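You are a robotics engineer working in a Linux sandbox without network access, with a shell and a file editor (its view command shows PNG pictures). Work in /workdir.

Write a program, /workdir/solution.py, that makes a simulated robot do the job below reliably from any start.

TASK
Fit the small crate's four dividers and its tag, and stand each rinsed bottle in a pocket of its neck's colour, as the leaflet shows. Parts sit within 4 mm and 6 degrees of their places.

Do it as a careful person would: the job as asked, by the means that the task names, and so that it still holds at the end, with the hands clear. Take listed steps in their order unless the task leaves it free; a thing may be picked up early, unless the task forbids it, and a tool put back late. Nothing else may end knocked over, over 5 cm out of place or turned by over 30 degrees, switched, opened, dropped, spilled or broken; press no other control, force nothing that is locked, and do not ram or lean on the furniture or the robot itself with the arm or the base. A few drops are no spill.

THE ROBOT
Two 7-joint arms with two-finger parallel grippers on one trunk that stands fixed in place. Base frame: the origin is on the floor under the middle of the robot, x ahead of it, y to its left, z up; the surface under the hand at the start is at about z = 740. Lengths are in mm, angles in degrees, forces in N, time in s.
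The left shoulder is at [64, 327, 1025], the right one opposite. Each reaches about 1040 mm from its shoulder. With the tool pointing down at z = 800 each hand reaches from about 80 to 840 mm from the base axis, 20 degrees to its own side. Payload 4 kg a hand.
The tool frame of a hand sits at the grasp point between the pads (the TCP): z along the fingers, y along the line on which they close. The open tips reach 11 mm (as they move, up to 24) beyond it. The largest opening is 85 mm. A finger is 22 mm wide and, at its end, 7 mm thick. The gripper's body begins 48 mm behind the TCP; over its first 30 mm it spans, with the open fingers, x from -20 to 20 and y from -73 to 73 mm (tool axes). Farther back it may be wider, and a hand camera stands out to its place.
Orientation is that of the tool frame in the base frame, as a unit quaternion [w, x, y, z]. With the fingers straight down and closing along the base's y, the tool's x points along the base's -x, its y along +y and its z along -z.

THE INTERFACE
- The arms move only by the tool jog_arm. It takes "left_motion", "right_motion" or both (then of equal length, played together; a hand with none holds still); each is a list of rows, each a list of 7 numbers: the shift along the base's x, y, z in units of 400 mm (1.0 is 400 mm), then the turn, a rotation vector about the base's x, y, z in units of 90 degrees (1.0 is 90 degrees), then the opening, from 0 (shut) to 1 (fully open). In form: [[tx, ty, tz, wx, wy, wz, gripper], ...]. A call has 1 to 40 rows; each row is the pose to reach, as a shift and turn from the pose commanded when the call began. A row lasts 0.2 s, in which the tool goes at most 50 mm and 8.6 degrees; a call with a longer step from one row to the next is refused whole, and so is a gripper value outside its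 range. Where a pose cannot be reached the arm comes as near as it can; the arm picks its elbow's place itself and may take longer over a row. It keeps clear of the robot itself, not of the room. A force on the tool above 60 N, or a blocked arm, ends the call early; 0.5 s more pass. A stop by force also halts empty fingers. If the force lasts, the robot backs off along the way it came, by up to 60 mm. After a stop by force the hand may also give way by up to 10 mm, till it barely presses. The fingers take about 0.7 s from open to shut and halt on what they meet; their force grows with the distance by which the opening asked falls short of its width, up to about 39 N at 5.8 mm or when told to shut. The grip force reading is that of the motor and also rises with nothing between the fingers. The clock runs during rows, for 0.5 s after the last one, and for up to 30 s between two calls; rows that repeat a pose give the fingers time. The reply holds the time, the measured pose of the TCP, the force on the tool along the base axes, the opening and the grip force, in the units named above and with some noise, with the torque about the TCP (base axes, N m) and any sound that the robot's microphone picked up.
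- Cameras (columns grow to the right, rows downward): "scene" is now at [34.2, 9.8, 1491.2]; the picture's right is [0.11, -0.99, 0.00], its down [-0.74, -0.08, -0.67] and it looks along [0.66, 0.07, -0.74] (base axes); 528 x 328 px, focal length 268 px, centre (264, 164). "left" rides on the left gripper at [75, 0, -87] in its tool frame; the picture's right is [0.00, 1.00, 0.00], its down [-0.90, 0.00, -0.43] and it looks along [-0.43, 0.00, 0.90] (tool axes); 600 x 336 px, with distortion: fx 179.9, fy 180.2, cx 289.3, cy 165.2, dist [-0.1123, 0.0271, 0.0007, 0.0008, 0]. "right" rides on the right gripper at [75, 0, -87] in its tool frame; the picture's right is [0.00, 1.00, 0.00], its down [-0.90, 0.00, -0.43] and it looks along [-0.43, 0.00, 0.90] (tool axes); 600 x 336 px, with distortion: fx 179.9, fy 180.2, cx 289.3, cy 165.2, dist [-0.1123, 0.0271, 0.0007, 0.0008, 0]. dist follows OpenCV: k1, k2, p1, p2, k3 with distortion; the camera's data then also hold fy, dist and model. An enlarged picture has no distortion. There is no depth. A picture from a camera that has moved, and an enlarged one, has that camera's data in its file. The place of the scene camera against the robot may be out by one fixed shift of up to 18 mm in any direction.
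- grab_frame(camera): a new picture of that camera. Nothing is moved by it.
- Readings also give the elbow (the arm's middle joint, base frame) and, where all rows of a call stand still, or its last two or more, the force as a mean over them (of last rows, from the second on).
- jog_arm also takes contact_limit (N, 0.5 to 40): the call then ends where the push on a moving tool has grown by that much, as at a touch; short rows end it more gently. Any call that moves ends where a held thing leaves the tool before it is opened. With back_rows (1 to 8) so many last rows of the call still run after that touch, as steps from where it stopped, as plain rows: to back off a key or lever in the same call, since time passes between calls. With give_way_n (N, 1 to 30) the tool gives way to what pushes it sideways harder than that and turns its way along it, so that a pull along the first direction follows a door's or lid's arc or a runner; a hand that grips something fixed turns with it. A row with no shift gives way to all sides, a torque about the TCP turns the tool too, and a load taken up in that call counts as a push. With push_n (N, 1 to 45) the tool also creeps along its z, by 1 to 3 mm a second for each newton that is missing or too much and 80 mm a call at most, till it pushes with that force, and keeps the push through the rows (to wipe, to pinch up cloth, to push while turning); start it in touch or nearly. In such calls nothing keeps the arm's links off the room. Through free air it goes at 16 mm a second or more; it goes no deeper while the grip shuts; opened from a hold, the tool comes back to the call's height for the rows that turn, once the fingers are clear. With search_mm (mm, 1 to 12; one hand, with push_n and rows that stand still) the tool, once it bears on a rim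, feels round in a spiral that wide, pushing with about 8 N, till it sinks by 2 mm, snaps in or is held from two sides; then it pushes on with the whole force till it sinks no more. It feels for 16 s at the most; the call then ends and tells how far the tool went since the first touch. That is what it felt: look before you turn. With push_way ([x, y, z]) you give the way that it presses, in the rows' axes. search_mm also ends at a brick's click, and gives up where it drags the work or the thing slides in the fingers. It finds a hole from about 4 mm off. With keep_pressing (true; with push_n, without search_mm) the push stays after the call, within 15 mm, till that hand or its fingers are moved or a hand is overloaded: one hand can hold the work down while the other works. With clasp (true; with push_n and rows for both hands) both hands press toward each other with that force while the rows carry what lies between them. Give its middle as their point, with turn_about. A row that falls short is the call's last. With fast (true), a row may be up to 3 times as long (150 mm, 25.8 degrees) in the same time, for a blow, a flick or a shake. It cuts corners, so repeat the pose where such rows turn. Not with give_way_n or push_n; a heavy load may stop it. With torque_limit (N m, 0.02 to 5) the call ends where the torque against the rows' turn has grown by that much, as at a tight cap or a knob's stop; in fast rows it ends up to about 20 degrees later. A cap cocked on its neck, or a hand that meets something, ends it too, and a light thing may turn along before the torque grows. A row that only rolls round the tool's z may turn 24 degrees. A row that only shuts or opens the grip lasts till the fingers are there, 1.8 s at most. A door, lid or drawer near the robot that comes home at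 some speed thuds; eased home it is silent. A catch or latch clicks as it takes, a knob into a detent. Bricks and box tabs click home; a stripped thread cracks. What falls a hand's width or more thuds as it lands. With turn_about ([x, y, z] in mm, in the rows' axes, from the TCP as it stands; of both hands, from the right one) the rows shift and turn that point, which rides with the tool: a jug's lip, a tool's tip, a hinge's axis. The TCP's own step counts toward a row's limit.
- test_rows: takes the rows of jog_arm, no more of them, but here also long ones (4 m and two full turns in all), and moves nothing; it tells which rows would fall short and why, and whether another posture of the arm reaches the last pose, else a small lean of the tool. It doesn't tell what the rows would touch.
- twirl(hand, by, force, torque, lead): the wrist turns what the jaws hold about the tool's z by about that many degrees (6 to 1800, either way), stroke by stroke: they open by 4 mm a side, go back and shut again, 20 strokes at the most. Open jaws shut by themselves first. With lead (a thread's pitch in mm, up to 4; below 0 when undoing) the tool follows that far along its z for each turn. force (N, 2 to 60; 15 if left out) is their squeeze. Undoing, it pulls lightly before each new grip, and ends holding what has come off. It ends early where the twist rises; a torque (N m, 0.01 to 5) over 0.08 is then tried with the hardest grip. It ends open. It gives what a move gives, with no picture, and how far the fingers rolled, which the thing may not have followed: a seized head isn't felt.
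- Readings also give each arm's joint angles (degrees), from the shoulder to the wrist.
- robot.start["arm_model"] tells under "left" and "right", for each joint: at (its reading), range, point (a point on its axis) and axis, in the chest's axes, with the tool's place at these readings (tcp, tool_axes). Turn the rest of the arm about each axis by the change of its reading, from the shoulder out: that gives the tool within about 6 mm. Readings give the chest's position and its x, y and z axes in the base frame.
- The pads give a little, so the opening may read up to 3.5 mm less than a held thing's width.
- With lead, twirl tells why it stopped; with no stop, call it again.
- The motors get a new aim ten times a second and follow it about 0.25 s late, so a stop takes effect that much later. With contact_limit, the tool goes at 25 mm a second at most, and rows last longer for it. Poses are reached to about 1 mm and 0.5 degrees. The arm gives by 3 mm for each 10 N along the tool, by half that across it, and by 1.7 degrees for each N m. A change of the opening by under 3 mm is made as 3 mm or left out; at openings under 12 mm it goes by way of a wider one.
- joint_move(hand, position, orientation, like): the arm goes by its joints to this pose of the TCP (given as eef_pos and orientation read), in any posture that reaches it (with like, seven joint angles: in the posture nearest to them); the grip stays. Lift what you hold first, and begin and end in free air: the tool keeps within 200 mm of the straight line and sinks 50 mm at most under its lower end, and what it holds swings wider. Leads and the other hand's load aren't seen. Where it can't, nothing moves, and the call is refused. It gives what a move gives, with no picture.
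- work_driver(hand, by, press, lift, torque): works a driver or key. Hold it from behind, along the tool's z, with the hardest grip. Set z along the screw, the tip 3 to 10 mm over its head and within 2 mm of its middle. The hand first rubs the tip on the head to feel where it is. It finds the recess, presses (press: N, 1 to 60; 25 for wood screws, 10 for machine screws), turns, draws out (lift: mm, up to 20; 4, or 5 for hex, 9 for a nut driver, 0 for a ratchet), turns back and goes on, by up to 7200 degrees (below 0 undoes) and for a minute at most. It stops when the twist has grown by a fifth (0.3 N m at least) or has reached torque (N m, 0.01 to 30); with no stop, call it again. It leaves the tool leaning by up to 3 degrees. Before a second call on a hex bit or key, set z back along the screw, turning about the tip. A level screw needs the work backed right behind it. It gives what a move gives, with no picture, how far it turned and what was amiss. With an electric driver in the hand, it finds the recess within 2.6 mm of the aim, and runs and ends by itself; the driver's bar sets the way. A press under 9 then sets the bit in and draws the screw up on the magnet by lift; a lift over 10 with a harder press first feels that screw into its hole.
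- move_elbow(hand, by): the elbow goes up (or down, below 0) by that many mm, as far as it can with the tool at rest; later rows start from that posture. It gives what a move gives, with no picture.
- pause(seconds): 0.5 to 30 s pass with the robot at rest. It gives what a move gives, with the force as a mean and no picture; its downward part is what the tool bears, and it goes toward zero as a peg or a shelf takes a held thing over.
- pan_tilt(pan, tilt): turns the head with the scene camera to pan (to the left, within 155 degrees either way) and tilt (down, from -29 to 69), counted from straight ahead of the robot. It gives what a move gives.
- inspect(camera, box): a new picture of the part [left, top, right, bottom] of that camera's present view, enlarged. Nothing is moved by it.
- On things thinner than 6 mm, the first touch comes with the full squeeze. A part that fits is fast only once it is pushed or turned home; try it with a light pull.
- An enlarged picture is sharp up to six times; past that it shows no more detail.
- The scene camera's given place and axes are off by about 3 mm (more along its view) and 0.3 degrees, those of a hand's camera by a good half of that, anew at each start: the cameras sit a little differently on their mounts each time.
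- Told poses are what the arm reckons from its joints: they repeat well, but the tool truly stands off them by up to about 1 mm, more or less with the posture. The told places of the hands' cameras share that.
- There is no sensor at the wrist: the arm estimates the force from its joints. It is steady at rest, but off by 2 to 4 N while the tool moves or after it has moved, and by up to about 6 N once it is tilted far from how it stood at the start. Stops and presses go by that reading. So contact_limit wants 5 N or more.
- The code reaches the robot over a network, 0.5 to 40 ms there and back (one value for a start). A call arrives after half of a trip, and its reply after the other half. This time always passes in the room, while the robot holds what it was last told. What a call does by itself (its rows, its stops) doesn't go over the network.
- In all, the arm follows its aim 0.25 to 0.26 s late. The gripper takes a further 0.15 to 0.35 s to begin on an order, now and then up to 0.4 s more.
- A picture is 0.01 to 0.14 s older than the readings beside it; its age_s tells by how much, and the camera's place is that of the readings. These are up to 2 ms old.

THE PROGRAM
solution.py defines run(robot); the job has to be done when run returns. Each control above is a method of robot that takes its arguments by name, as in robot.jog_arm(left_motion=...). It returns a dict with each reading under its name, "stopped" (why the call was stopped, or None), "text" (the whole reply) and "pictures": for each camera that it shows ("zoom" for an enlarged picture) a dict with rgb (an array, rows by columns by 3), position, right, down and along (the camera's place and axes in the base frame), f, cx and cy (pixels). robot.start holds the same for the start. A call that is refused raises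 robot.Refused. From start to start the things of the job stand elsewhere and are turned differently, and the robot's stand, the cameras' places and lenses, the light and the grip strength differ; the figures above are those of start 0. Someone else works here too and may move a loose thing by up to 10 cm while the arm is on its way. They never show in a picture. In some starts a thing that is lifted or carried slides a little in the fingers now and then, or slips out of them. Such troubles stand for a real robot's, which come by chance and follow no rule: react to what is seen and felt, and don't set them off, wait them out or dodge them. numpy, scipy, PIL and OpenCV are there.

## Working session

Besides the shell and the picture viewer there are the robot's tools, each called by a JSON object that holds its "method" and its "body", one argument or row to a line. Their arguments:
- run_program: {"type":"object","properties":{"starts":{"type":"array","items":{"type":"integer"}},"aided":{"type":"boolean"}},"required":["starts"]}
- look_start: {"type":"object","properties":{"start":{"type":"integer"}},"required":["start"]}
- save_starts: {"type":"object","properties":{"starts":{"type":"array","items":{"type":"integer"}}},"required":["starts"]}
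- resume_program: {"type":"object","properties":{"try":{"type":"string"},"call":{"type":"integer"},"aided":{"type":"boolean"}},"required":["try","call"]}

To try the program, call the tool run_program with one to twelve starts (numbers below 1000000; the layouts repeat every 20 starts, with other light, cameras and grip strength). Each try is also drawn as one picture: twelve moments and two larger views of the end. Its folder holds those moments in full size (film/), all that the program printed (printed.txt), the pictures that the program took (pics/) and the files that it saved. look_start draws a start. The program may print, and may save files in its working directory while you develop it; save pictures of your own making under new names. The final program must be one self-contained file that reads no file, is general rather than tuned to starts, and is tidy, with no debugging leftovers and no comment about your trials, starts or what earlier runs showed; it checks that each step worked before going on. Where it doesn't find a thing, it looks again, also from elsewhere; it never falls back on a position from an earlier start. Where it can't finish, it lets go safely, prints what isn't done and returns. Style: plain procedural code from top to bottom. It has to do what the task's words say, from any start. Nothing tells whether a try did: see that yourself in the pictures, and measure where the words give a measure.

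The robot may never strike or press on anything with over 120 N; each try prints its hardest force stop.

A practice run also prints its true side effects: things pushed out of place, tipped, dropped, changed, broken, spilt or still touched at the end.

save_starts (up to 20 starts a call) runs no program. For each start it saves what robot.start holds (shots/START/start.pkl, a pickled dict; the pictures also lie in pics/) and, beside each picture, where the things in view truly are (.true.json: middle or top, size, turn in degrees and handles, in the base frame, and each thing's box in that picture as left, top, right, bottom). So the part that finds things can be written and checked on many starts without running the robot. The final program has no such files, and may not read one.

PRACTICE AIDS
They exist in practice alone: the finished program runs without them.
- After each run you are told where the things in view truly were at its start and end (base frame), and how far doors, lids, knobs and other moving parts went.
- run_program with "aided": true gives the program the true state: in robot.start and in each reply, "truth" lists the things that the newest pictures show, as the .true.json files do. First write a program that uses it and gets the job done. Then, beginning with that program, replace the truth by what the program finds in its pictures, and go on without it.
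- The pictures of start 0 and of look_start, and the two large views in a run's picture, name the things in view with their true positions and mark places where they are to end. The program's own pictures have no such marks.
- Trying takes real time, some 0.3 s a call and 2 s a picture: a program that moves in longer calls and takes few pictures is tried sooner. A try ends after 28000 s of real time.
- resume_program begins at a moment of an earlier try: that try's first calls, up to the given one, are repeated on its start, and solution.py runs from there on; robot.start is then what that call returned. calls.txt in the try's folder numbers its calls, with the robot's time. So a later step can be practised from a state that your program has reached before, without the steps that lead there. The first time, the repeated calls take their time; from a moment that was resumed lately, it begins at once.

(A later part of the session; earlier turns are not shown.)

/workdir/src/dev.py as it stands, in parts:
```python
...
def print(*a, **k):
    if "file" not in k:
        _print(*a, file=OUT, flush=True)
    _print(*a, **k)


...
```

```bash
cd /workdir; cat > t_final2.py <<'E'
import numpy as np
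# crate (x, y, yaw), long, shorts(3), tag, green(2), orange(2), pink(2), purple(2)
D={
285:[(520,120,-100),(521,124),(521,124),(533,192),(509,56),(494,-20),(505,232),(574,220),(494,165),(561,152),(482,97),(550,84),(469,29),(538,16)],
290:[(659,140,-174),(663,140),(663,141),(732,148),(594,132),(518,123),(763,187),(771,117),(692,178),(703,111),(625,171),(635,102),(556,161),(565,94)],
291:[(695,102,-84),(695,106),(695,106),(687,174),(703,37),(710,-39),(648,206),(718,213),(656,137),(725,145),(666,69),(734,76),(671,1),(741,8)],
292:[(704,43,-87),(703,47),(704,47),(700,115),(707,-22),(710,-99),(664,149),(734,152),(669,80),(738,82),(671,11),(741,14),(675,-58),(743,-56)],
293:[(666,223,78),(666,219),(666,218),(651,151),(680,286),(696,362),(611,125),(678,109),(624,193),(693,178),(640,259),(706,246),(654,328),(722,314)],
294:[(671,57,-88),(671,61),(674,-8),(669,130),(671,61),(677,-85),(633,164),(701,166),(636,93),(705,97),(639,24),(708,27),(639,-43),(709,-42)],
295:[(529,133,-93),(530,138),(529,138),(534,207),(525,68),(522,-8),(501,244),(571,240),(495,174),(566,170),(492,105),(563,100),(489,37),(557,31)],
296:[(630,214,79),(629,209),(630,210),(615,142),(643,278),(658,354),(576,114),(644,101),(589,182),(657,170),(602,250),(670,237),(615,319),(683,303)],
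297:[(559,43,-100),(560,47),(560,48),(572,116),(548,-21),(533,-96),(544,155),(613,144),(532,88),(601,74),(519,19),(589,7),(508,-49),(575,-60)],
298:[(596,284,-80),(596,288),(595,288),(584,355),(609,220),(622,144),(542,383),(611,395),(554,317),(625,329),(568,250),(636,260),(580,181),(649,192)],
299:[(617,112,-90),(617,117),(616,47),(618,186),(618,117),(616,-29),(584,220),(652,219),(584,152),(653,151),(583,82),(653,82),(580,14),(652,12)],
}
def report(D):
  for s,p in D.items():
    a=np.radians(p[0][2]); ex=np.array([np.cos(a),np.sin(a)]); ey=np.array([-ex[1],ex[0]])
    q=(np.array(p[1:],float)-(np.array(p[0][:2])-4.5*ex))@np.array([ex,ey]).T
    sh=q[1:4][np.argsort(q[1:4,0])]
    div=np.linalg.norm(np.r_[q[:1],sh]-[[0,0],[-69,0],[0,0],[69,0]],axis=1)
    b=q[5:].copy(); assert all(b[::2,1]*b[1::2,1]<0); b[:,1]=abs(b[:,1])
    bot=np.linalg.norm(b-np.c_[np.repeat([-103.5,-34.5,34.5,103.5],2),[34.5]*8],axis=1)
    print(s,'dividers %.1f  bottles %.1f  tag along %.1f across %.1f -> off %.1f'%(div.max(),bot.max(),*q[4],np.linalg.norm(q[4]-[146.7,0])))
if __name__=='__main__': report(D)
E
python3 t_final2.py; cmp solution.py sol_038.py && echo same
```

```text
285 dividers 0.5  bottles 1.3  tag along 146.9 across -1.3 -> off 1.3
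290 dividers 1.5  bottles 3.1  tag along 146.5 across 2.2 -> off 2.2
291 dividers 1.5  bottles 2.2  tag along 146.3 across 0.2 -> off 0.4
292 dividers 1.4  bottles 2.4  tag along 146.6 across -1.4 -> off 1.4
293 dividers 1.1  bottles 2.1  tag along 146.7 across -0.4 -> off 0.4
294 dividers 0.9  bottles 2.3  tag along 146.6 across 1.0 -> off 1.0
295 dividers 1.3  bottles 2.1  tag along 145.7 across 0.4 -> off 1.1
296 dividers 1.0  bottles 1.6  tag along 147.3 across -0.8 -> off 1.0
297 dividers 0.7  bottles 1.9  tag along 145.9 across -1.5 -> off 1.7
298 dividers 1.9  bottles 1.9  tag along 146.9 across 1.3 -> off 1.3
299 dividers 1.1  bottles 2.7  tag along 145.5 across -1.0 -> off 1.6
same
```

{"method": "run_program", "body": {
  "starts": [300,301,302,303,304,305,306,307,308,309]
}}

```text
start 300: the program ran to its end; ended at 864 s after 599 calls; force stops 0; side effects: none; picture: runs/042_start300/film.png
truly, at the start (base frame, mm): small crate middle [759.0, 243.0, 800.0], turned -175.0 degrees; long divider middle [510.0, 144.0, 803.0], turned -89.0 degrees; short divider middle [475.0, 223.0, 803.0], turned -89.0 degrees; short divider middle [478.0, 63.0, 803.0], turned -89.0 degrees; short divider middle [441.0, 223.0, 803.0], turned -89.0 degrees; crate tag middle [444.0, 63.0, 785.0], turned -89.0 degrees; green-necked bottle middle [599.0, -194.0, 772.0], turned 98.0 degrees; green-necked bottle middle [847.0, 444.0, 854.0], turned -62.0 degrees; orange-necked bottle middle [620.0, -345.0, 772.0], turned -82.0 degrees; orange-necked bottle middle [507.0, 419.0, 854.0], turned 63.0 degrees; pink-necked bottle middle [597.0, -118.0, 772.0], turned 98.0 degrees; pink-necked bottle middle [675.0, 543.0, 854.0], turned -168.0 degrees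; purple-necked bottle middle [617.0, -268.0, 772.0], turned 98.0 degrees; purple-necked bottle middle [746.0, 417.0, 854.0], turned 20.0 degrees; divider rack middle [476.0, 143.0, 753.0], turned -89.0 degrees; small tub middle [608.0, -231.0, 775.0], turned -82.0 degrees
truly, at the end (base frame, mm): small crate middle [720.0, 221.0, 800.0], turned -145.0 degrees; long divider middle [724.0, 224.0, 801.0], turned -145.0 degrees; short divider middle [780.0, 264.0, 801.0], turned -54.0 degrees; short divider middle [723.0, 224.0, 801.0], turned 125.0 degrees; short divider middle [668.0, 183.0, 801.0], turned -55.0 degrees; crate tag middle [605.0, 139.0, 853.0], turned -55.0 degrees; green-necked bottle middle [790.0, 312.0, 860.0], turned -36.0 degrees; green-necked bottle middle [828.0, 256.0, 860.0], turned -51.0 degrees; orange-necked bottle middle [734.0, 270.0, 860.0], turned 133.0 degrees; orange-necked bottle middle [772.0, 216.0, 860.0], turned 38.0 degrees; pink-necked bottle middle [676.0, 231.0, 860.0], turned -163.0 degrees; pink-necked bottle middle [717.0, 175.0, 860.0], turned 134.0 degrees; purple-necked bottle middle [619.0, 190.0, 860.0], turned 166.0 degrees; purple-necked bottle middle [661.0, 136.0, 860.0], turned 19.0 degrees
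truly, parts that move: marble slides from 0 (shut) to 53 (open) mm: -0 at the start, -0 to -0 on the way, -0 at the end
The dividers, the bottles and the tag are in the crate.

start 301: the program ran to its end; ended at 870 s after 591 calls; force stops 0; side effects: none; picture: runs/042_start301/film.png
truly, at the start (base frame, mm): small crate middle [639.0, 139.0, 800.0], turned 1.0 degrees; long divider middle [438.0, 137.0, 803.0], turned -94.0 degrees; short divider middle [409.0, 219.0, 803.0], turned -94.0 degrees; short divider middle [399.0, 59.0, 803.0], turned -94.0 degrees; short divider middle [375.0, 221.0, 803.0], turned -94.0 degrees; crate tag middle [365.0, 61.0, 785.0], turned -94.0 degrees; green-necked bottle middle [530.0, -214.0, 772.0], turned 87.0 degrees; green-necked bottle middle [461.0, 354.0, 854.0], turned 79.0 degrees; orange-necked bottle middle [521.0, -366.0, 772.0], turned -93.0 degrees; orange-necked bottle middle [356.0, 345.0, 854.0], turned 171.0 degrees; pink-necked bottle middle [542.0, -139.0, 772.0], turned 87.0 degrees; pink-necked bottle middle [577.0, 305.0, 854.0], turned 96.0 degrees; purple-necked bottle middle [533.0, -291.0, 772.0], turned 87.0 degrees; purple-necked bottle middle [371.0, 453.0, 854.0], turned -125.0 degrees; divider rack middle [404.0, 139.0, 753.0], turned -94.0 degrees; small tub middle [532.0, -253.0, 775.0], turned -93.0 degrees
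truly, at the end (base frame, mm): small crate middle [655.0, 124.0, 800.0], turned 75.0 degrees; long divider middle [654.0, 119.0, 801.0], turned -105.0 degrees; short divider middle [655.0, 119.0, 801.0], turned -15.0 degrees; short divider middle [636.0, 53.0, 801.0], turned 165.0 degrees; short divider middle [671.0, 186.0, 801.0], turned -15.0 degrees; crate tag middle [692.0, 260.0, 853.0], turned 165.0 degrees; green-necked bottle middle [595.0, 28.0, 860.0], turned -29.0 degrees; green-necked bottle middle [663.0, 10.0, 860.0], turned 20.0 degrees; orange-necked bottle middle [612.0, 96.0, 860.0], turned 166.0 degrees; orange-necked bottle middle [679.0, 77.0, 860.0], turned 14.0 degrees; pink-necked bottle middle [630.0, 161.0, 860.0], turned -114.0 degrees; pink-necked bottle middle [697.0, 144.0, 860.0], turned 35.0 degrees; purple-necked bottle middle [648.0, 228.0, 860.0], turned 120.0 degrees; purple-necked bottle middle [716.0, 212.0, 860.0], turned -155.0 degrees
truly, parts that move: marble slides from 0 (shut) to 53 (open) mm: -0 at the start, -0 to -0 on the way, -0 at the end
The dividers, the bottles and the tag are in the crate.

start 302: the program ran to its end; ended at 788 s after 535 calls; force stops 0; side effects: none; picture: runs/042_start302/film.png
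truly, at the start (base frame, mm): small crate middle [595.0, 151.0, 800.0], turned -92.0 degrees; long divider middle [430.0, 95.0, 803.0], turned -101.0 degrees; short divider middle [412.0, 180.0, 803.0], turned -101.0 degrees; short divider middle [381.0, 23.0, 803.0], turned -101.0 degrees; short divider middle [378.0, 186.0, 803.0], turned -101.0 degrees; crate tag middle [347.0, 29.0, 785.0], turned -101.0 degrees; green-necked bottle middle [564.0, -252.0, 772.0], turned 87.0 degrees; green-necked bottle middle [424.0, 366.0, 854.0], turned 123.0 degrees; orange-necked bottle middle [558.0, -403.0, 772.0], turned -93.0 degrees; orange-necked bottle middle [590.0, 477.0, 854.0], turned -168.0 degrees; pink-necked bottle middle [576.0, -176.0, 772.0], turned 87.0 degrees; pink-necked bottle middle [553.0, 354.0, 854.0], turned -106.0 degrees; purple-necked bottle middle [569.0, -328.0, 772.0], turned 87.0 degrees; purple-necked bottle middle [459.0, 470.0, 854.0], turned -68.0 degrees; small tub middle [567.0, -290.0, 775.0], turned -93.0 degrees; divider rack middle [396.0, 101.0, 753.0], turned -101.0 degrees
truly, at the end (base frame, mm): small crate middle [595.0, 151.0, 800.0], turned -92.0 degrees; long divider middle [595.0, 155.0, 801.0], turned -92.0 degrees; short divider middle [595.0, 155.0, 801.0], turned -2.0 degrees; short divider middle [598.0, 225.0, 801.0], turned -2.0 degrees; short divider middle [594.0, 86.0, 801.0], turned 178.0 degrees; crate tag middle [592.0, 9.0, 853.0], turned 178.0 degrees; green-necked bottle middle [563.0, 260.0, 860.0], turned -8.0 degrees; green-necked bottle middle [635.0, 258.0, 860.0], turned 109.0 degrees; orange-necked bottle middle [562.0, 192.0, 860.0], turned 102.0 degrees; orange-necked bottle middle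 [632.0, 188.0, 860.0], turned 86.0 degrees; pink-necked bottle middle [559.0, 122.0, 860.0], turned 161.0 degrees; pink-necked bottle middle [630.0, 120.0, 860.0], turned -154.0 degrees; purple-necked bottle middle [558.0, 54.0, 860.0], turned 126.0 degrees; purple-necked bottle middle [626.0, 51.0, 860.0], turned -138.0 degrees
truly, parts that move: marble slides from 0 (shut) to 53 (open) mm: -0 at the start, -0 to -0 on the way, -0 at the end
The dividers, the bottles and the tag are in the crate.

start 303: the program ran to its end; ended at 920 s after 685 calls; force stops 0; side effects: none; picture: runs/042_start303/film.png
truly, at the start (base frame, mm): small crate middle [778.0, 255.0, 800.0], turned -87.0 degrees; long divider middle [567.0, 181.0, 803.0], turned -69.0 degrees; short divider middle [507.0, 244.0, 803.0], turned -69.0 degrees; short divider middle [564.0, 95.0, 803.0], turned -69.0 degrees; short divider middle [475.0, 232.0, 803.0], turned -69.0 degrees; crate tag middle [532.0, 83.0, 785.0], turned -69.0 degrees; green-necked bottle middle [588.0, -172.0, 772.0], turned 98.0 degrees; green-necked bottle middle [641.0, 549.0, 854.0], turned 113.0 degrees; orange-necked bottle middle [610.0, -322.0, 772.0], turned -82.0 degrees; orange-necked bottle middle [612.0, 385.0, 854.0], turned 149.0 degrees; pink-necked bottle middle [585.0, -96.0, 772.0], turned 98.0 degrees; pink-necked bottle middle [738.0, 480.0, 854.0], turned 174.0 degrees; purple-necked bottle middle [607.0, -246.0, 772.0], turned 98.0 degrees; purple-necked bottle middle [520.0, 393.0, 854.0], turned 68.0 degrees; small tub middle [598.0, -209.0, 775.0], turned -82.0 degrees; divider rack middle [535.0, 169.0, 753.0], turned -69.0 degrees
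truly, at the end (base frame, mm): small crate middle [719.0, 276.0, 800.0], turned -102.0 degrees; long divider middle [720.0, 280.0, 801.0], turned 78.0 degrees; short divider middle [720.0, 281.0, 801.0], turned -12.0 degrees; short divider middle [705.0, 212.0, 801.0], turned -12.0 degrees; short divider middle [735.0, 348.0, 801.0], turned 168.0 degrees; crate tag middle [690.0, 138.0, 853.0], turned -12.0 degrees; green-necked bottle middle [708.0, 387.0, 860.0], turned 5.0 degrees; green-necked bottle middle [776.0, 373.0, 860.0], turned 47.0 degrees; orange-necked bottle middle [694.0, 321.0, 860.0], turned 166.0 degrees; orange-necked bottle middle [763.0, 307.0, 860.0], turned 167.0 degrees; pink-necked bottle middle [681.0, 254.0, 860.0], turned 156.0 degrees; pink-necked bottle middle [749.0, 239.0, 860.0], turned 179.0 degrees; purple-necked bottle middle [666.0, 185.0, 860.0], turned -144.0 degrees; purple-necked bottle middle [734.0, 172.0, 860.0], turned 123.0 degrees
truly, parts that move: marble slides from 0 (shut) to 53 (open) mm: -0 at the start, -0 to -0 on the way, -0 at the end
Setback with short divider 1: the divider is not where it was
The dividers, the bottles and the tag are in the crate.

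start 304: the program ran to its end; ended at 716 s after 474 calls; force stops 0; side effects: none; picture: runs/042_start304/film.png
truly, at the start (base frame, mm): small crate middle [529.0, 128.0, 800.0], turned -90.0 degrees; long divider middle [411.0, 158.0, 803.0], turned -88.0 degrees; short divider middle [373.0, 237.0, 803.0], turned -88.0 degrees; short divider middle [380.0, 77.0, 803.0], turned -88.0 degrees; short divider middle [339.0, 236.0, 803.0], turned -88.0 degrees; crate tag middle [346.0, 76.0, 785.0], turned -88.0 degrees; green-necked bottle middle [458.0, -219.0, 772.0], turned 91.0 degrees; green-necked bottle middle [466.0, 379.0, 854.0], turned -164.0 degrees; orange-necked bottle middle [461.0, -371.0, 772.0], turned -89.0 degrees; orange-necked bottle middle [649.0, 339.0, 854.0], turned -2.0 degrees; pink-necked bottle middle [465.0, -143.0, 772.0], turned 91.0 degrees; pink-necked bottle middle [599.0, 466.0, 854.0], turned 132.0 degrees; purple-necked bottle middle [468.0, -295.0, 772.0], turned 91.0 degrees; purple-necked bottle middle [308.0, 382.0, 854.0], turned -97.0 degrees; small tub middle [463.0, -257.0, 775.0], turned -89.0 degrees; divider rack middle [377.0, 157.0, 753.0], turned -88.0 degrees
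truly, at the end (base frame, mm): small crate middle [528.0, 128.0, 800.0], turned -90.0 degrees; long divider middle [528.0, 132.0, 801.0], turned -90.0 degrees; short divider middle [528.0, 132.0, 801.0], turned -180.0 degrees; short divider middle [528.0, 202.0, 801.0], turned 0.0 degrees; short divider middle [529.0, 63.0, 801.0], turned 0.0 degrees; crate tag middle [528.0, -14.0, 853.0], turned 0.0 degrees; green-necked bottle middle [493.0, 234.0, 860.0], turned -12.0 degrees; green-necked bottle middle [563.0, 234.0, 860.0], turned 177.0 degrees; orange-necked bottle middle [493.0, 168.0, 860.0], turned 92.0 degrees; orange-necked bottle middle [563.0, 165.0, 860.0], turned -45.0 degrees; pink-necked bottle middle [493.0, 98.0, 860.0], turned 156.0 degrees; pink-necked bottle middle [562.0, 96.0, 860.0], turned 118.0 degrees; purple-necked bottle middle [495.0, 30.0, 860.0], turned 145.0 degrees; purple-necked bottle middle [564.0, 28.0, 860.0], turned -165.0 degrees
truly, parts that move: marble slides from 0 (shut) to 53 (open) mm: -0 at the start, -0 to -0 on the way, -0 at the end
The dividers, the bottles and the tag are in the crate.

start 305: the program ran to its end; ended at 793 s after 553 calls; force stops 0; side effects: none; picture: runs/042_start305/film.png
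truly, at the start (base frame, mm): small crate middle [520.0, 120.0, 800.0], turned -100.0 degrees; long divider middle [378.0, 125.0, 803.0], turned -90.0 degrees; short divider middle [344.0, 205.0, 803.0], turned -90.0 degrees; short divider middle [344.0, 45.0, 803.0], turned -90.0 degrees; short divider middle [310.0, 205.0, 803.0], turned -90.0 degrees; crate tag middle [310.0, 45.0, 785.0], turned -90.0 degrees; green-necked bottle middle [454.0, -220.0, 772.0], turned 94.0 degrees; green-necked bottle middle [678.0, 265.0, 854.0], turned -84.0 degrees; orange-necked bottle middle [466.0, -371.0, 772.0], turned -86.0 degrees; orange-necked bottle middle [352.0, 365.0, 854.0], turned -14.0 degrees; pink-necked bottle middle [456.0, -143.0, 772.0], turned 94.0 degrees; pink-necked bottle middle [450.0, 383.0, 854.0], turned 6.0 degrees; purple-necked bottle middle [468.0, -295.0, 772.0], turned 94.0 degrees; purple-necked bottle middle [556.0, 507.0, 854.0], turned 142.0 degrees; small tub middle [461.0, -257.0, 775.0], turned -86.0 degrees; divider rack middle [344.0, 125.0, 753.0], turned -90.0 degrees
truly, at the end (base frame, mm): small crate middle [520.0, 120.0, 800.0], turned -100.0 degrees; long divider middle [521.0, 124.0, 801.0], turned -100.0 degrees; short divider middle [521.0, 124.0, 801.0], turned -10.0 degrees; short divider middle [533.0, 192.0, 801.0], turned 170.0 degrees; short divider middle [508.0, 56.0, 801.0], turned -10.0 degrees; crate tag middle [496.0, -20.0, 853.0], turned -10.0 degrees; green-necked bottle middle [507.0, 232.0, 860.0], turned -13.0 degrees; green-necked bottle middle [573.0, 220.0, 860.0], turned -85.0 degrees; orange-necked bottle middle [494.0, 164.0, 860.0], turned 172.0 degrees; orange-necked bottle middle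 [560.0, 152.0, 860.0], turned -91.0 degrees; pink-necked bottle middle [481.0, 98.0, 860.0], turned 156.0 degrees; pink-necked bottle middle [548.0, 83.0, 860.0], turned -78.0 degrees; purple-necked bottle middle [469.0, 28.0, 860.0], turned 119.0 degrees; purple-necked bottle middle [538.0, 15.0, 860.0], turned -11.0 degrees
truly, parts that move: marble slides from 0 (shut) to 53 (open) mm: -0 at the start, -0 to -0 on the way, -0 at the end
The dividers, the bottles and the tag are in the crate.

start 306: the program ran to its end; ended at 733 s after 504 calls; force stops 0; side effects: none; picture: runs/042_start306/film.png
truly, at the start (base frame, mm): small crate middle [547.0, 58.0, 800.0], turned -87.0 degrees; long divider middle [420.0, 77.0, 803.0], turned -92.0 degrees; short divider middle [389.0, 158.0, 803.0], turned -92.0 degrees; short divider middle [384.0, -2.0, 803.0], turned -92.0 degrees; short divider middle [355.0, 159.0, 803.0], turned -92.0 degrees; crate tag middle [350.0, -1.0, 785.0], turned -92.0 degrees; green-necked bottle middle [500.0, -277.0, 772.0], turned 87.0 degrees; green-necked bottle middle [780.0, 279.0, 854.0], turned -21.0 degrees; orange-necked bottle middle [492.0, -429.0, 772.0], turned -93.0 degrees; orange-necked bottle middle [464.0, 424.0, 854.0], turned 42.0 degrees; pink-necked bottle middle [512.0, -202.0, 772.0], turned 87.0 degrees; pink-necked bottle middle [463.0, 316.0, 854.0], turned -39.0 degrees; purple-necked bottle middle [504.0, -353.0, 772.0], turned 87.0 degrees; purple-necked bottle middle [593.0, 297.0, 854.0], turned -77.0 degrees; divider rack middle [386.0, 78.0, 753.0], turned -92.0 degrees; small tub middle [502.0, -315.0, 775.0], turned -93.0 degrees
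truly, at the end (base frame, mm): small crate middle [548.0, 57.0, 800.0], turned -87.0 degrees; long divider middle [548.0, 61.0, 801.0], turned -87.0 degrees; short divider middle [548.0, 61.0, 801.0], turned -177.0 degrees; short divider middle [544.0, 131.0, 801.0], turned 3.0 degrees; short divider middle [552.0, -7.0, 801.0], turned -177.0 degrees; crate tag middle [557.0, -84.0, 853.0], turned -177.0 degrees; green-necked bottle middle [509.0, 163.0, 860.0], turned -20.0 degrees; green-necked bottle middle [577.0, 167.0, 860.0], turned -35.0 degrees; orange-necked bottle middle [511.0, 94.0, 860.0], turned 85.0 degrees; orange-necked bottle middle [581.0, 98.0, 860.0], turned 23.0 degrees; pink-necked bottle middle [515.0, 26.0, 860.0], turned 175.0 degrees; pink-necked bottle middle [585.0, 29.0, 860.0], turned -92.0 degrees; purple-necked bottle middle [518.0, -44.0, 860.0], turned -139.0 degrees; purple-necked bottle middle [590.0, -40.0, 860.0], turned -134.0 degrees
truly, parts that move: marble slides from 0 (shut) to 53 (open) mm: -0 at the start, -0 to -0 on the way, -0 at the end
The dividers, the bottles and the tag are in the crate.

start 307: the program ran to its end; ended at 793 s after 561 calls; force stops 0; side effects: none; picture: runs/042_start307/film.png
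truly, at the start (base frame, mm): small crate middle [489.0, 67.0, 800.0], turned -87.0 degrees; long divider middle [332.0, 67.0, 803.0], turned -89.0 degrees; short divider middle [296.0, 147.0, 803.0], turned -89.0 degrees; short divider middle [299.0, -13.0, 803.0], turned -89.0 degrees; short divider middle [262.0, 146.0, 803.0], turned -89.0 degrees; crate tag middle [265.0, -14.0, 785.0], turned -89.0 degrees; green-necked bottle middle [426.0, -266.0, 772.0], turned 97.0 degrees; green-necked bottle middle [390.0, 302.0, 854.0], turned -44.0 degrees; orange-necked bottle middle [444.0, -417.0, 772.0], turned -83.0 degrees; orange-necked bottle middle [273.0, 287.0, 854.0], turned -126.0 degrees; pink-necked bottle middle [424.0, -189.0, 772.0], turned 97.0 degrees; pink-necked bottle middle [573.0, 347.0, 854.0], turned -35.0 degrees; purple-necked bottle middle [443.0, -340.0, 772.0], turned 97.0 degrees; purple-necked bottle middle [273.0, 398.0, 854.0], turned -109.0 degrees; small tub middle [434.0, -303.0, 775.0], turned -83.0 degrees; divider rack middle [298.0, 67.0, 753.0], turned -89.0 degrees
truly, at the end (base frame, mm): small crate middle [492.0, 67.0, 800.0], turned -87.0 degrees; long divider middle [492.0, 71.0, 801.0], turned -87.0 degrees; short divider middle [492.0, 71.0, 801.0], turned 3.0 degrees; short divider middle [487.0, 139.0, 801.0], turned 3.0 degrees; short divider middle [495.0, 1.0, 801.0], turned -177.0 degrees; crate tag middle [500.0, -75.0, 853.0], turned -177.0 degrees; green-necked bottle middle [450.0, 173.0, 860.0], turned -22.0 degrees; green-necked bottle middle [522.0, 175.0, 860.0], turned -84.0 degrees; orange-necked bottle middle [456.0, 104.0, 860.0], turned 83.0 degrees; orange-necked bottle middle [526.0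, 108.0, 860.0], turned -165.0 degrees; pink-necked bottle middle [461.0, 35.0, 860.0], turned 174.0 degrees; pink-necked bottle middle [529.0, 38.0, 860.0], turned -93.0 degrees; purple-necked bottle middle [463.0, -36.0, 860.0], turned -142.0 degrees; purple-necked bottle middle [533.0, -31.0, 860.0], turned -164.0 degrees
truly, parts that move: marble slides from 0 (shut) to 53 (open) mm: -0 at the start, -0 to -0 on the way, -0 at the end
The dividers, the bottles and the tag are in the crate.

start 308: the program ran to its end; ended at 765 s after 525 calls; force stops 0; side effects: none; picture: runs/042_start308/film.png
truly, at the start (base frame, mm): small crate middle [604.0, 35.0, 800.0], turned -91.0 degrees; long divider middle [443.0, 55.0, 803.0], turned -102.0 degrees; short divider middle [427.0, 141.0, 803.0], turned -102.0 degrees; short divider middle [394.0, -16.0, 803.0], turned -102.0 degrees; short divider middle [393.0, 148.0, 803.0], turned -102.0 degrees; crate tag middle [360.0, -9.0, 785.0], turned -102.0 degrees; green-necked bottle middle [529.0, -292.0, 772.0], turned 92.0 degrees; green-necked bottle middle [691.0, 246.0, 854.0], turned -134.0 degrees; orange-necked bottle middle [535.0, -444.0, 772.0], turned -88.0 degrees; orange-necked bottle middle [383.0, 401.0, 854.0], turned 123.0 degrees; pink-necked bottle middle [535.0, -216.0, 772.0], turned 92.0 degrees; pink-necked bottle middle [725.0, 361.0, 854.0], turned -79.0 degrees; purple-necked bottle middle [540.0, -368.0, 772.0], turned 92.0 degrees; purple-necked bottle middle [494.0, 354.0, 854.0], turned 140.0 degrees; divider rack middle [410.0, 62.0, 753.0], turned -102.0 degrees; small tub middle [535.0, -330.0, 775.0], turned -88.0 degrees
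truly, at the end (base frame, mm): small crate middle [604.0, 35.0, 800.0], turned -91.0 degrees; long divider middle [603.0, 39.0, 801.0], turned -91.0 degrees; short divider middle [602.0, -29.0, 801.0], turned -1.0 degrees; short divider middle [605.0, 109.0, 801.0], turned 179.0 degrees; short divider middle [604.0, 40.0, 801.0], turned 179.0 degrees; crate tag middle [602.0, -106.0, 853.0], turned 179.0 degrees; green-necked bottle middle [570.0, 143.0, 860.0], turned -20.0 degrees; green-necked bottle middle [641.0, 143.0, 860.0], turned -144.0 degrees; orange-necked bottle middle [568.0, 74.0, 860.0], turned 87.0 degrees; orange-necked bottle middle [639.0, 73.0, 860.0], turned 61.0 degrees; pink-necked bottle middle [568.0, 5.0, 860.0], turned 152.0 degrees; pink-necked bottle middle [638.0, 4.0, 860.0], turned -136.0 degrees; purple-necked bottle middle [566.0, -63.0, 860.0], turned 143.0 degrees; purple-necked bottle middle [639.0, -65.0, 860.0], turned 77.0 degrees
truly, parts that move: marble slides from 0 (shut) to 53 (open) mm: -0 at the start, -0 to -0 on the way, -0 at the end
The dividers, the bottles and the tag are in the crate.

start 309: the program ran to its end; ended at 807 s after 539 calls; force stops 0; side effects: none; picture: runs/042_start309/film.png
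truly, at the start (base frame, mm): small crate middle [679.0, 171.0, 800.0], turned -90.0 degrees; long divider middle [528.0, 175.0, 803.0], turned -90.0 degrees; short divider middle [494.0, 255.0, 803.0], turned -90.0 degrees; short divider middle [494.0, 95.0, 803.0], turned -90.0 degrees; short divider middle [460.0, 255.0, 803.0], turned -90.0 degrees; crate tag middle [460.0, 95.0, 785.0], turned -90.0 degrees; green-necked bottle middle [588.0, -154.0, 772.0], turned 86.0 degrees; green-necked bottle middle [837.0, 277.0, 854.0], turned -86.0 degrees; orange-necked bottle middle [577.0, -305.0, 772.0], turned -94.0 degrees; orange-necked bottle middle [550.0, 463.0, 854.0], turned 0.0 degrees; pink-necked bottle middle [601.0, -79.0, 772.0], turned 86.0 degrees; pink-necked bottle middle [791.0, 499.0, 854.0], turned 126.0 degrees; purple-necked bottle middle [590.0, -230.0, 772.0], turned 86.0 degrees; purple-necked bottle middle [465.0, 442.0, 854.0], turned 170.0 degrees; divider rack middle [494.0, 175.0, 753.0], turned -90.0 degrees; small tub middle [589.0, -192.0, 775.0], turned -94.0 degrees
truly, at the end (base frame, mm): small crate middle [679.0, 171.0, 800.0], turned -90.0 degrees; long divider middle [680.0, 175.0, 801.0], turned -90.0 degrees; short divider middle [680.0, 106.0, 801.0], turned -180.0 degrees; short divider middle [680.0, 244.0, 801.0], turned 0.0 degrees; short divider middle [680.0, 175.0, 801.0], turned 0.0 degrees; crate tag middle [680.0, 29.0, 853.0], turned 0.0 degrees; green-necked bottle middle [645.0, 278.0, 860.0], turned -5.0 degrees; green-necked bottle middle [715.0, 279.0, 860.0], turned -111.0 degrees; orange-necked bottle middle [646.0, 209.0, 860.0], turned -178.0 degrees; orange-necked bottle middle [715.0,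 209.0, 860.0], turned -72.0 degrees; pink-necked bottle middle [646.0, 141.0, 860.0], turned 172.0 degrees; pink-necked bottle middle [716.0, 140.0, 860.0], turned 21.0 degrees; purple-necked bottle middle [646.0, 73.0, 860.0], turned 131.0 degrees; purple-necked bottle middle [716.0, 72.0, 860.0], turned 107.0 degrees
truly, parts that move: marble slides from 0 (shut) to 53 (open) mm: -0 at the start, -0 to -0 on the way, -0 at the end
The dividers, the bottles and the tag are in the crate.
```

```bash
cd /workdir; python3 - <<'E'
from t_final2 import report
report({
300:[(720,221,-145),(724,224),(780,264),(723,224),(668,183),(605,139),(790,312),(828,256),(734,270),(772,216),(676,231),(717,175),(619,190),(661,136)],
301:[(655,124,75),(654,119),(655,119),(636,53),(671,186),(692,260),(595,28),(663,10),(612,96),(679,77),(630,161),(697,144),(648,228),(716,212)],
302:[(595,151,-92),(595,155),(595,155),(598,225),(594,86),(592,9),(563,260),(635,258),(562,192),(632,188),(559,122),(630,120),(558,54),(626,51)],
303:[(719,276,-102),(720,280),(720,281),(705,212),(735,348),(690,138),(708,387),(776,373),(694,321),(763,307),(681,254),(749,239),(666,185),(734,172)],
304:[(528,128,-90),(528,132),(528,132),(528,202),(529,63),(528,-14),(493,234),(563,234),(493,168),(563,165),(493,98),(562,96),(495,30),(564,28)],
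305:[(520,120,-100),(521,124),(521,124),(533,192),(508,56),(496,-20),(507,232),(573,220),(494,164),(560,152),(481,98),(548,83),(469,28),(538,15)],
306:[(548,57,-87),(548,61),(548,61),(544,131),(552,-7),(557,-84),(509,163),(577,167),(511,94),(581,98),(515,26),(585,29),(518,-44),(590,-40)],
307:[(492,67,-87),(492,71),(492,71),(487,139),(495,1),(500,-75),(450,173),(522,175),(456,104),(526,108),(461,35),(529,38),(463,-36),(533,-31)],
308:[(604,35,-91),(603,39),(602,-29),(605,109),(604,40),(602,-106),(570,143),(641,143),(568,74),(639,73),(568,5),(638,4),(566,-63),(639,-65)],
309:[(679,171,-90),(680,175),(680,106),(680,244),(680,175),(680,29),(645,278),(715,279),(646,209),(715,209),(646,141),(716,140),(646,73),(716,72)],
})
E
cmp solution.py sol_038.py && cmp solution.py runs/042_start309/solution.py && echo "final file = tested file"; grep -n "^import\|^from" solution.py; grep -nci "truth\|pickle\|open(\|debug" solution.py
```

```text
300 dividers 1.3  bottles 2.5  tag along 145.7 across 1.2 -> off 1.5
301 dividers 1.3  bottles 2.7  tag along 145.4 across -0.5 -> off 1.4
302 dividers 1.4  bottles 1.8  tag along 146.5 across 2.0 -> off 2.0
303 dividers 1.1  bottles 2.5  tag along 145.5 across 0.3 -> off 1.2
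304 dividers 1.1  bottles 2.1  tag along 146.5 across -0.0 -> off 0.2
305 dividers 0.9  bottles 2.2  tag along 146.5 across 0.7 -> off 0.7
306 dividers 0.7  bottles 2.4  tag along 145.8 across 1.6 -> off 1.9
307 dividers 1.8  bottles 2.3  tag along 146.7 across 0.6 -> off 0.6
308 dividers 1.2  bottles 2.3  tag along 145.5 across 0.5 -> off 1.3
309 dividers 1.1  bottles 2.7  tag along 146.5 across 1.0 -> off 1.0
final file = tested file
6:import itertools
7:import math
9:import cv2
10:import numpy as np
11:from scipy.sparse.csgraph import dijkstra
12:from scipy.spatial import Delaunay
13:from scipy.spatial.transform import Rotation
0
```

View /workdir/runs/041_start296/film.png

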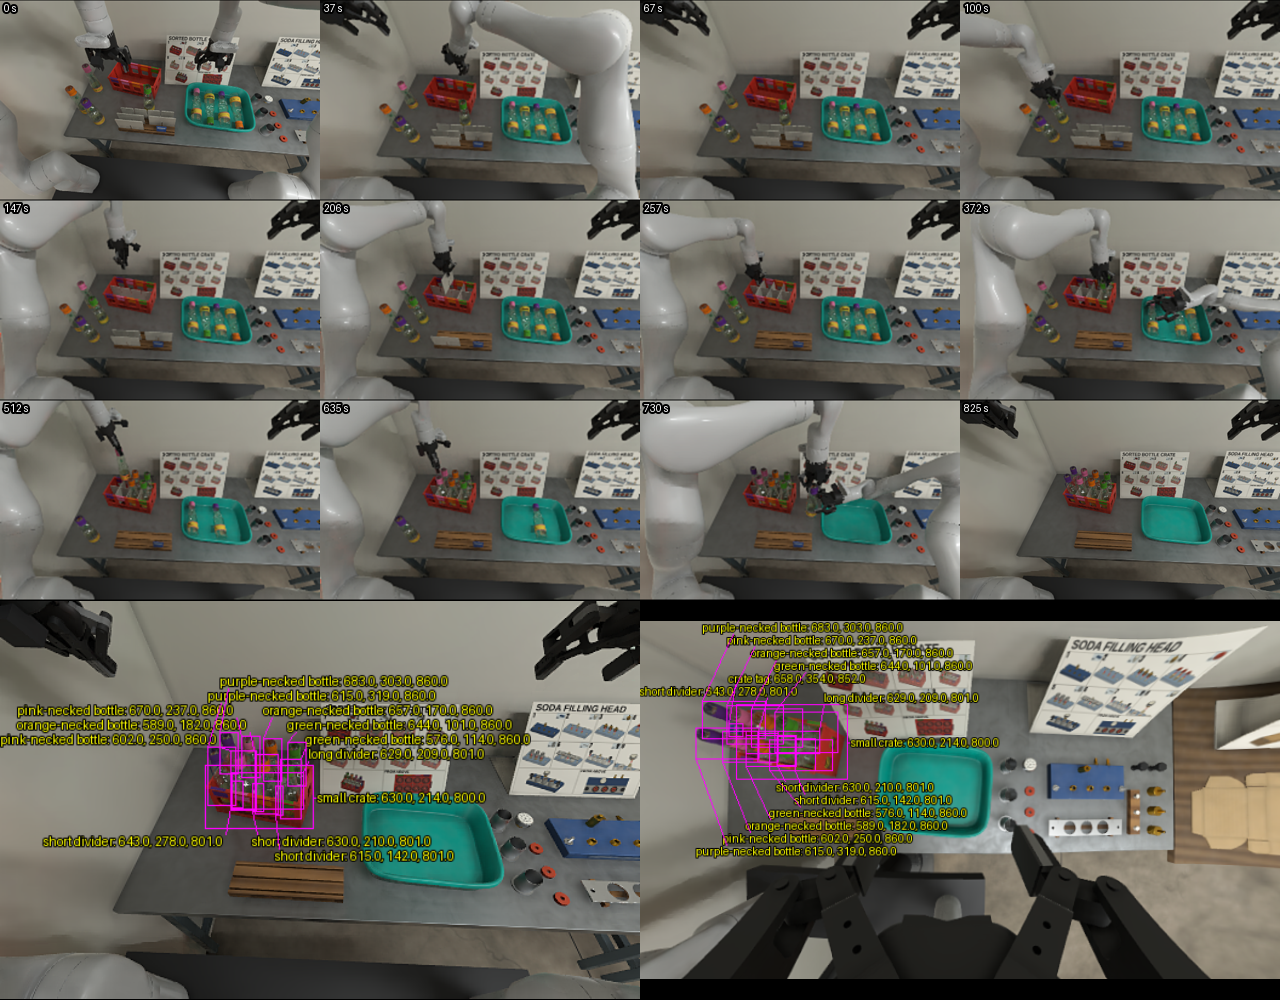

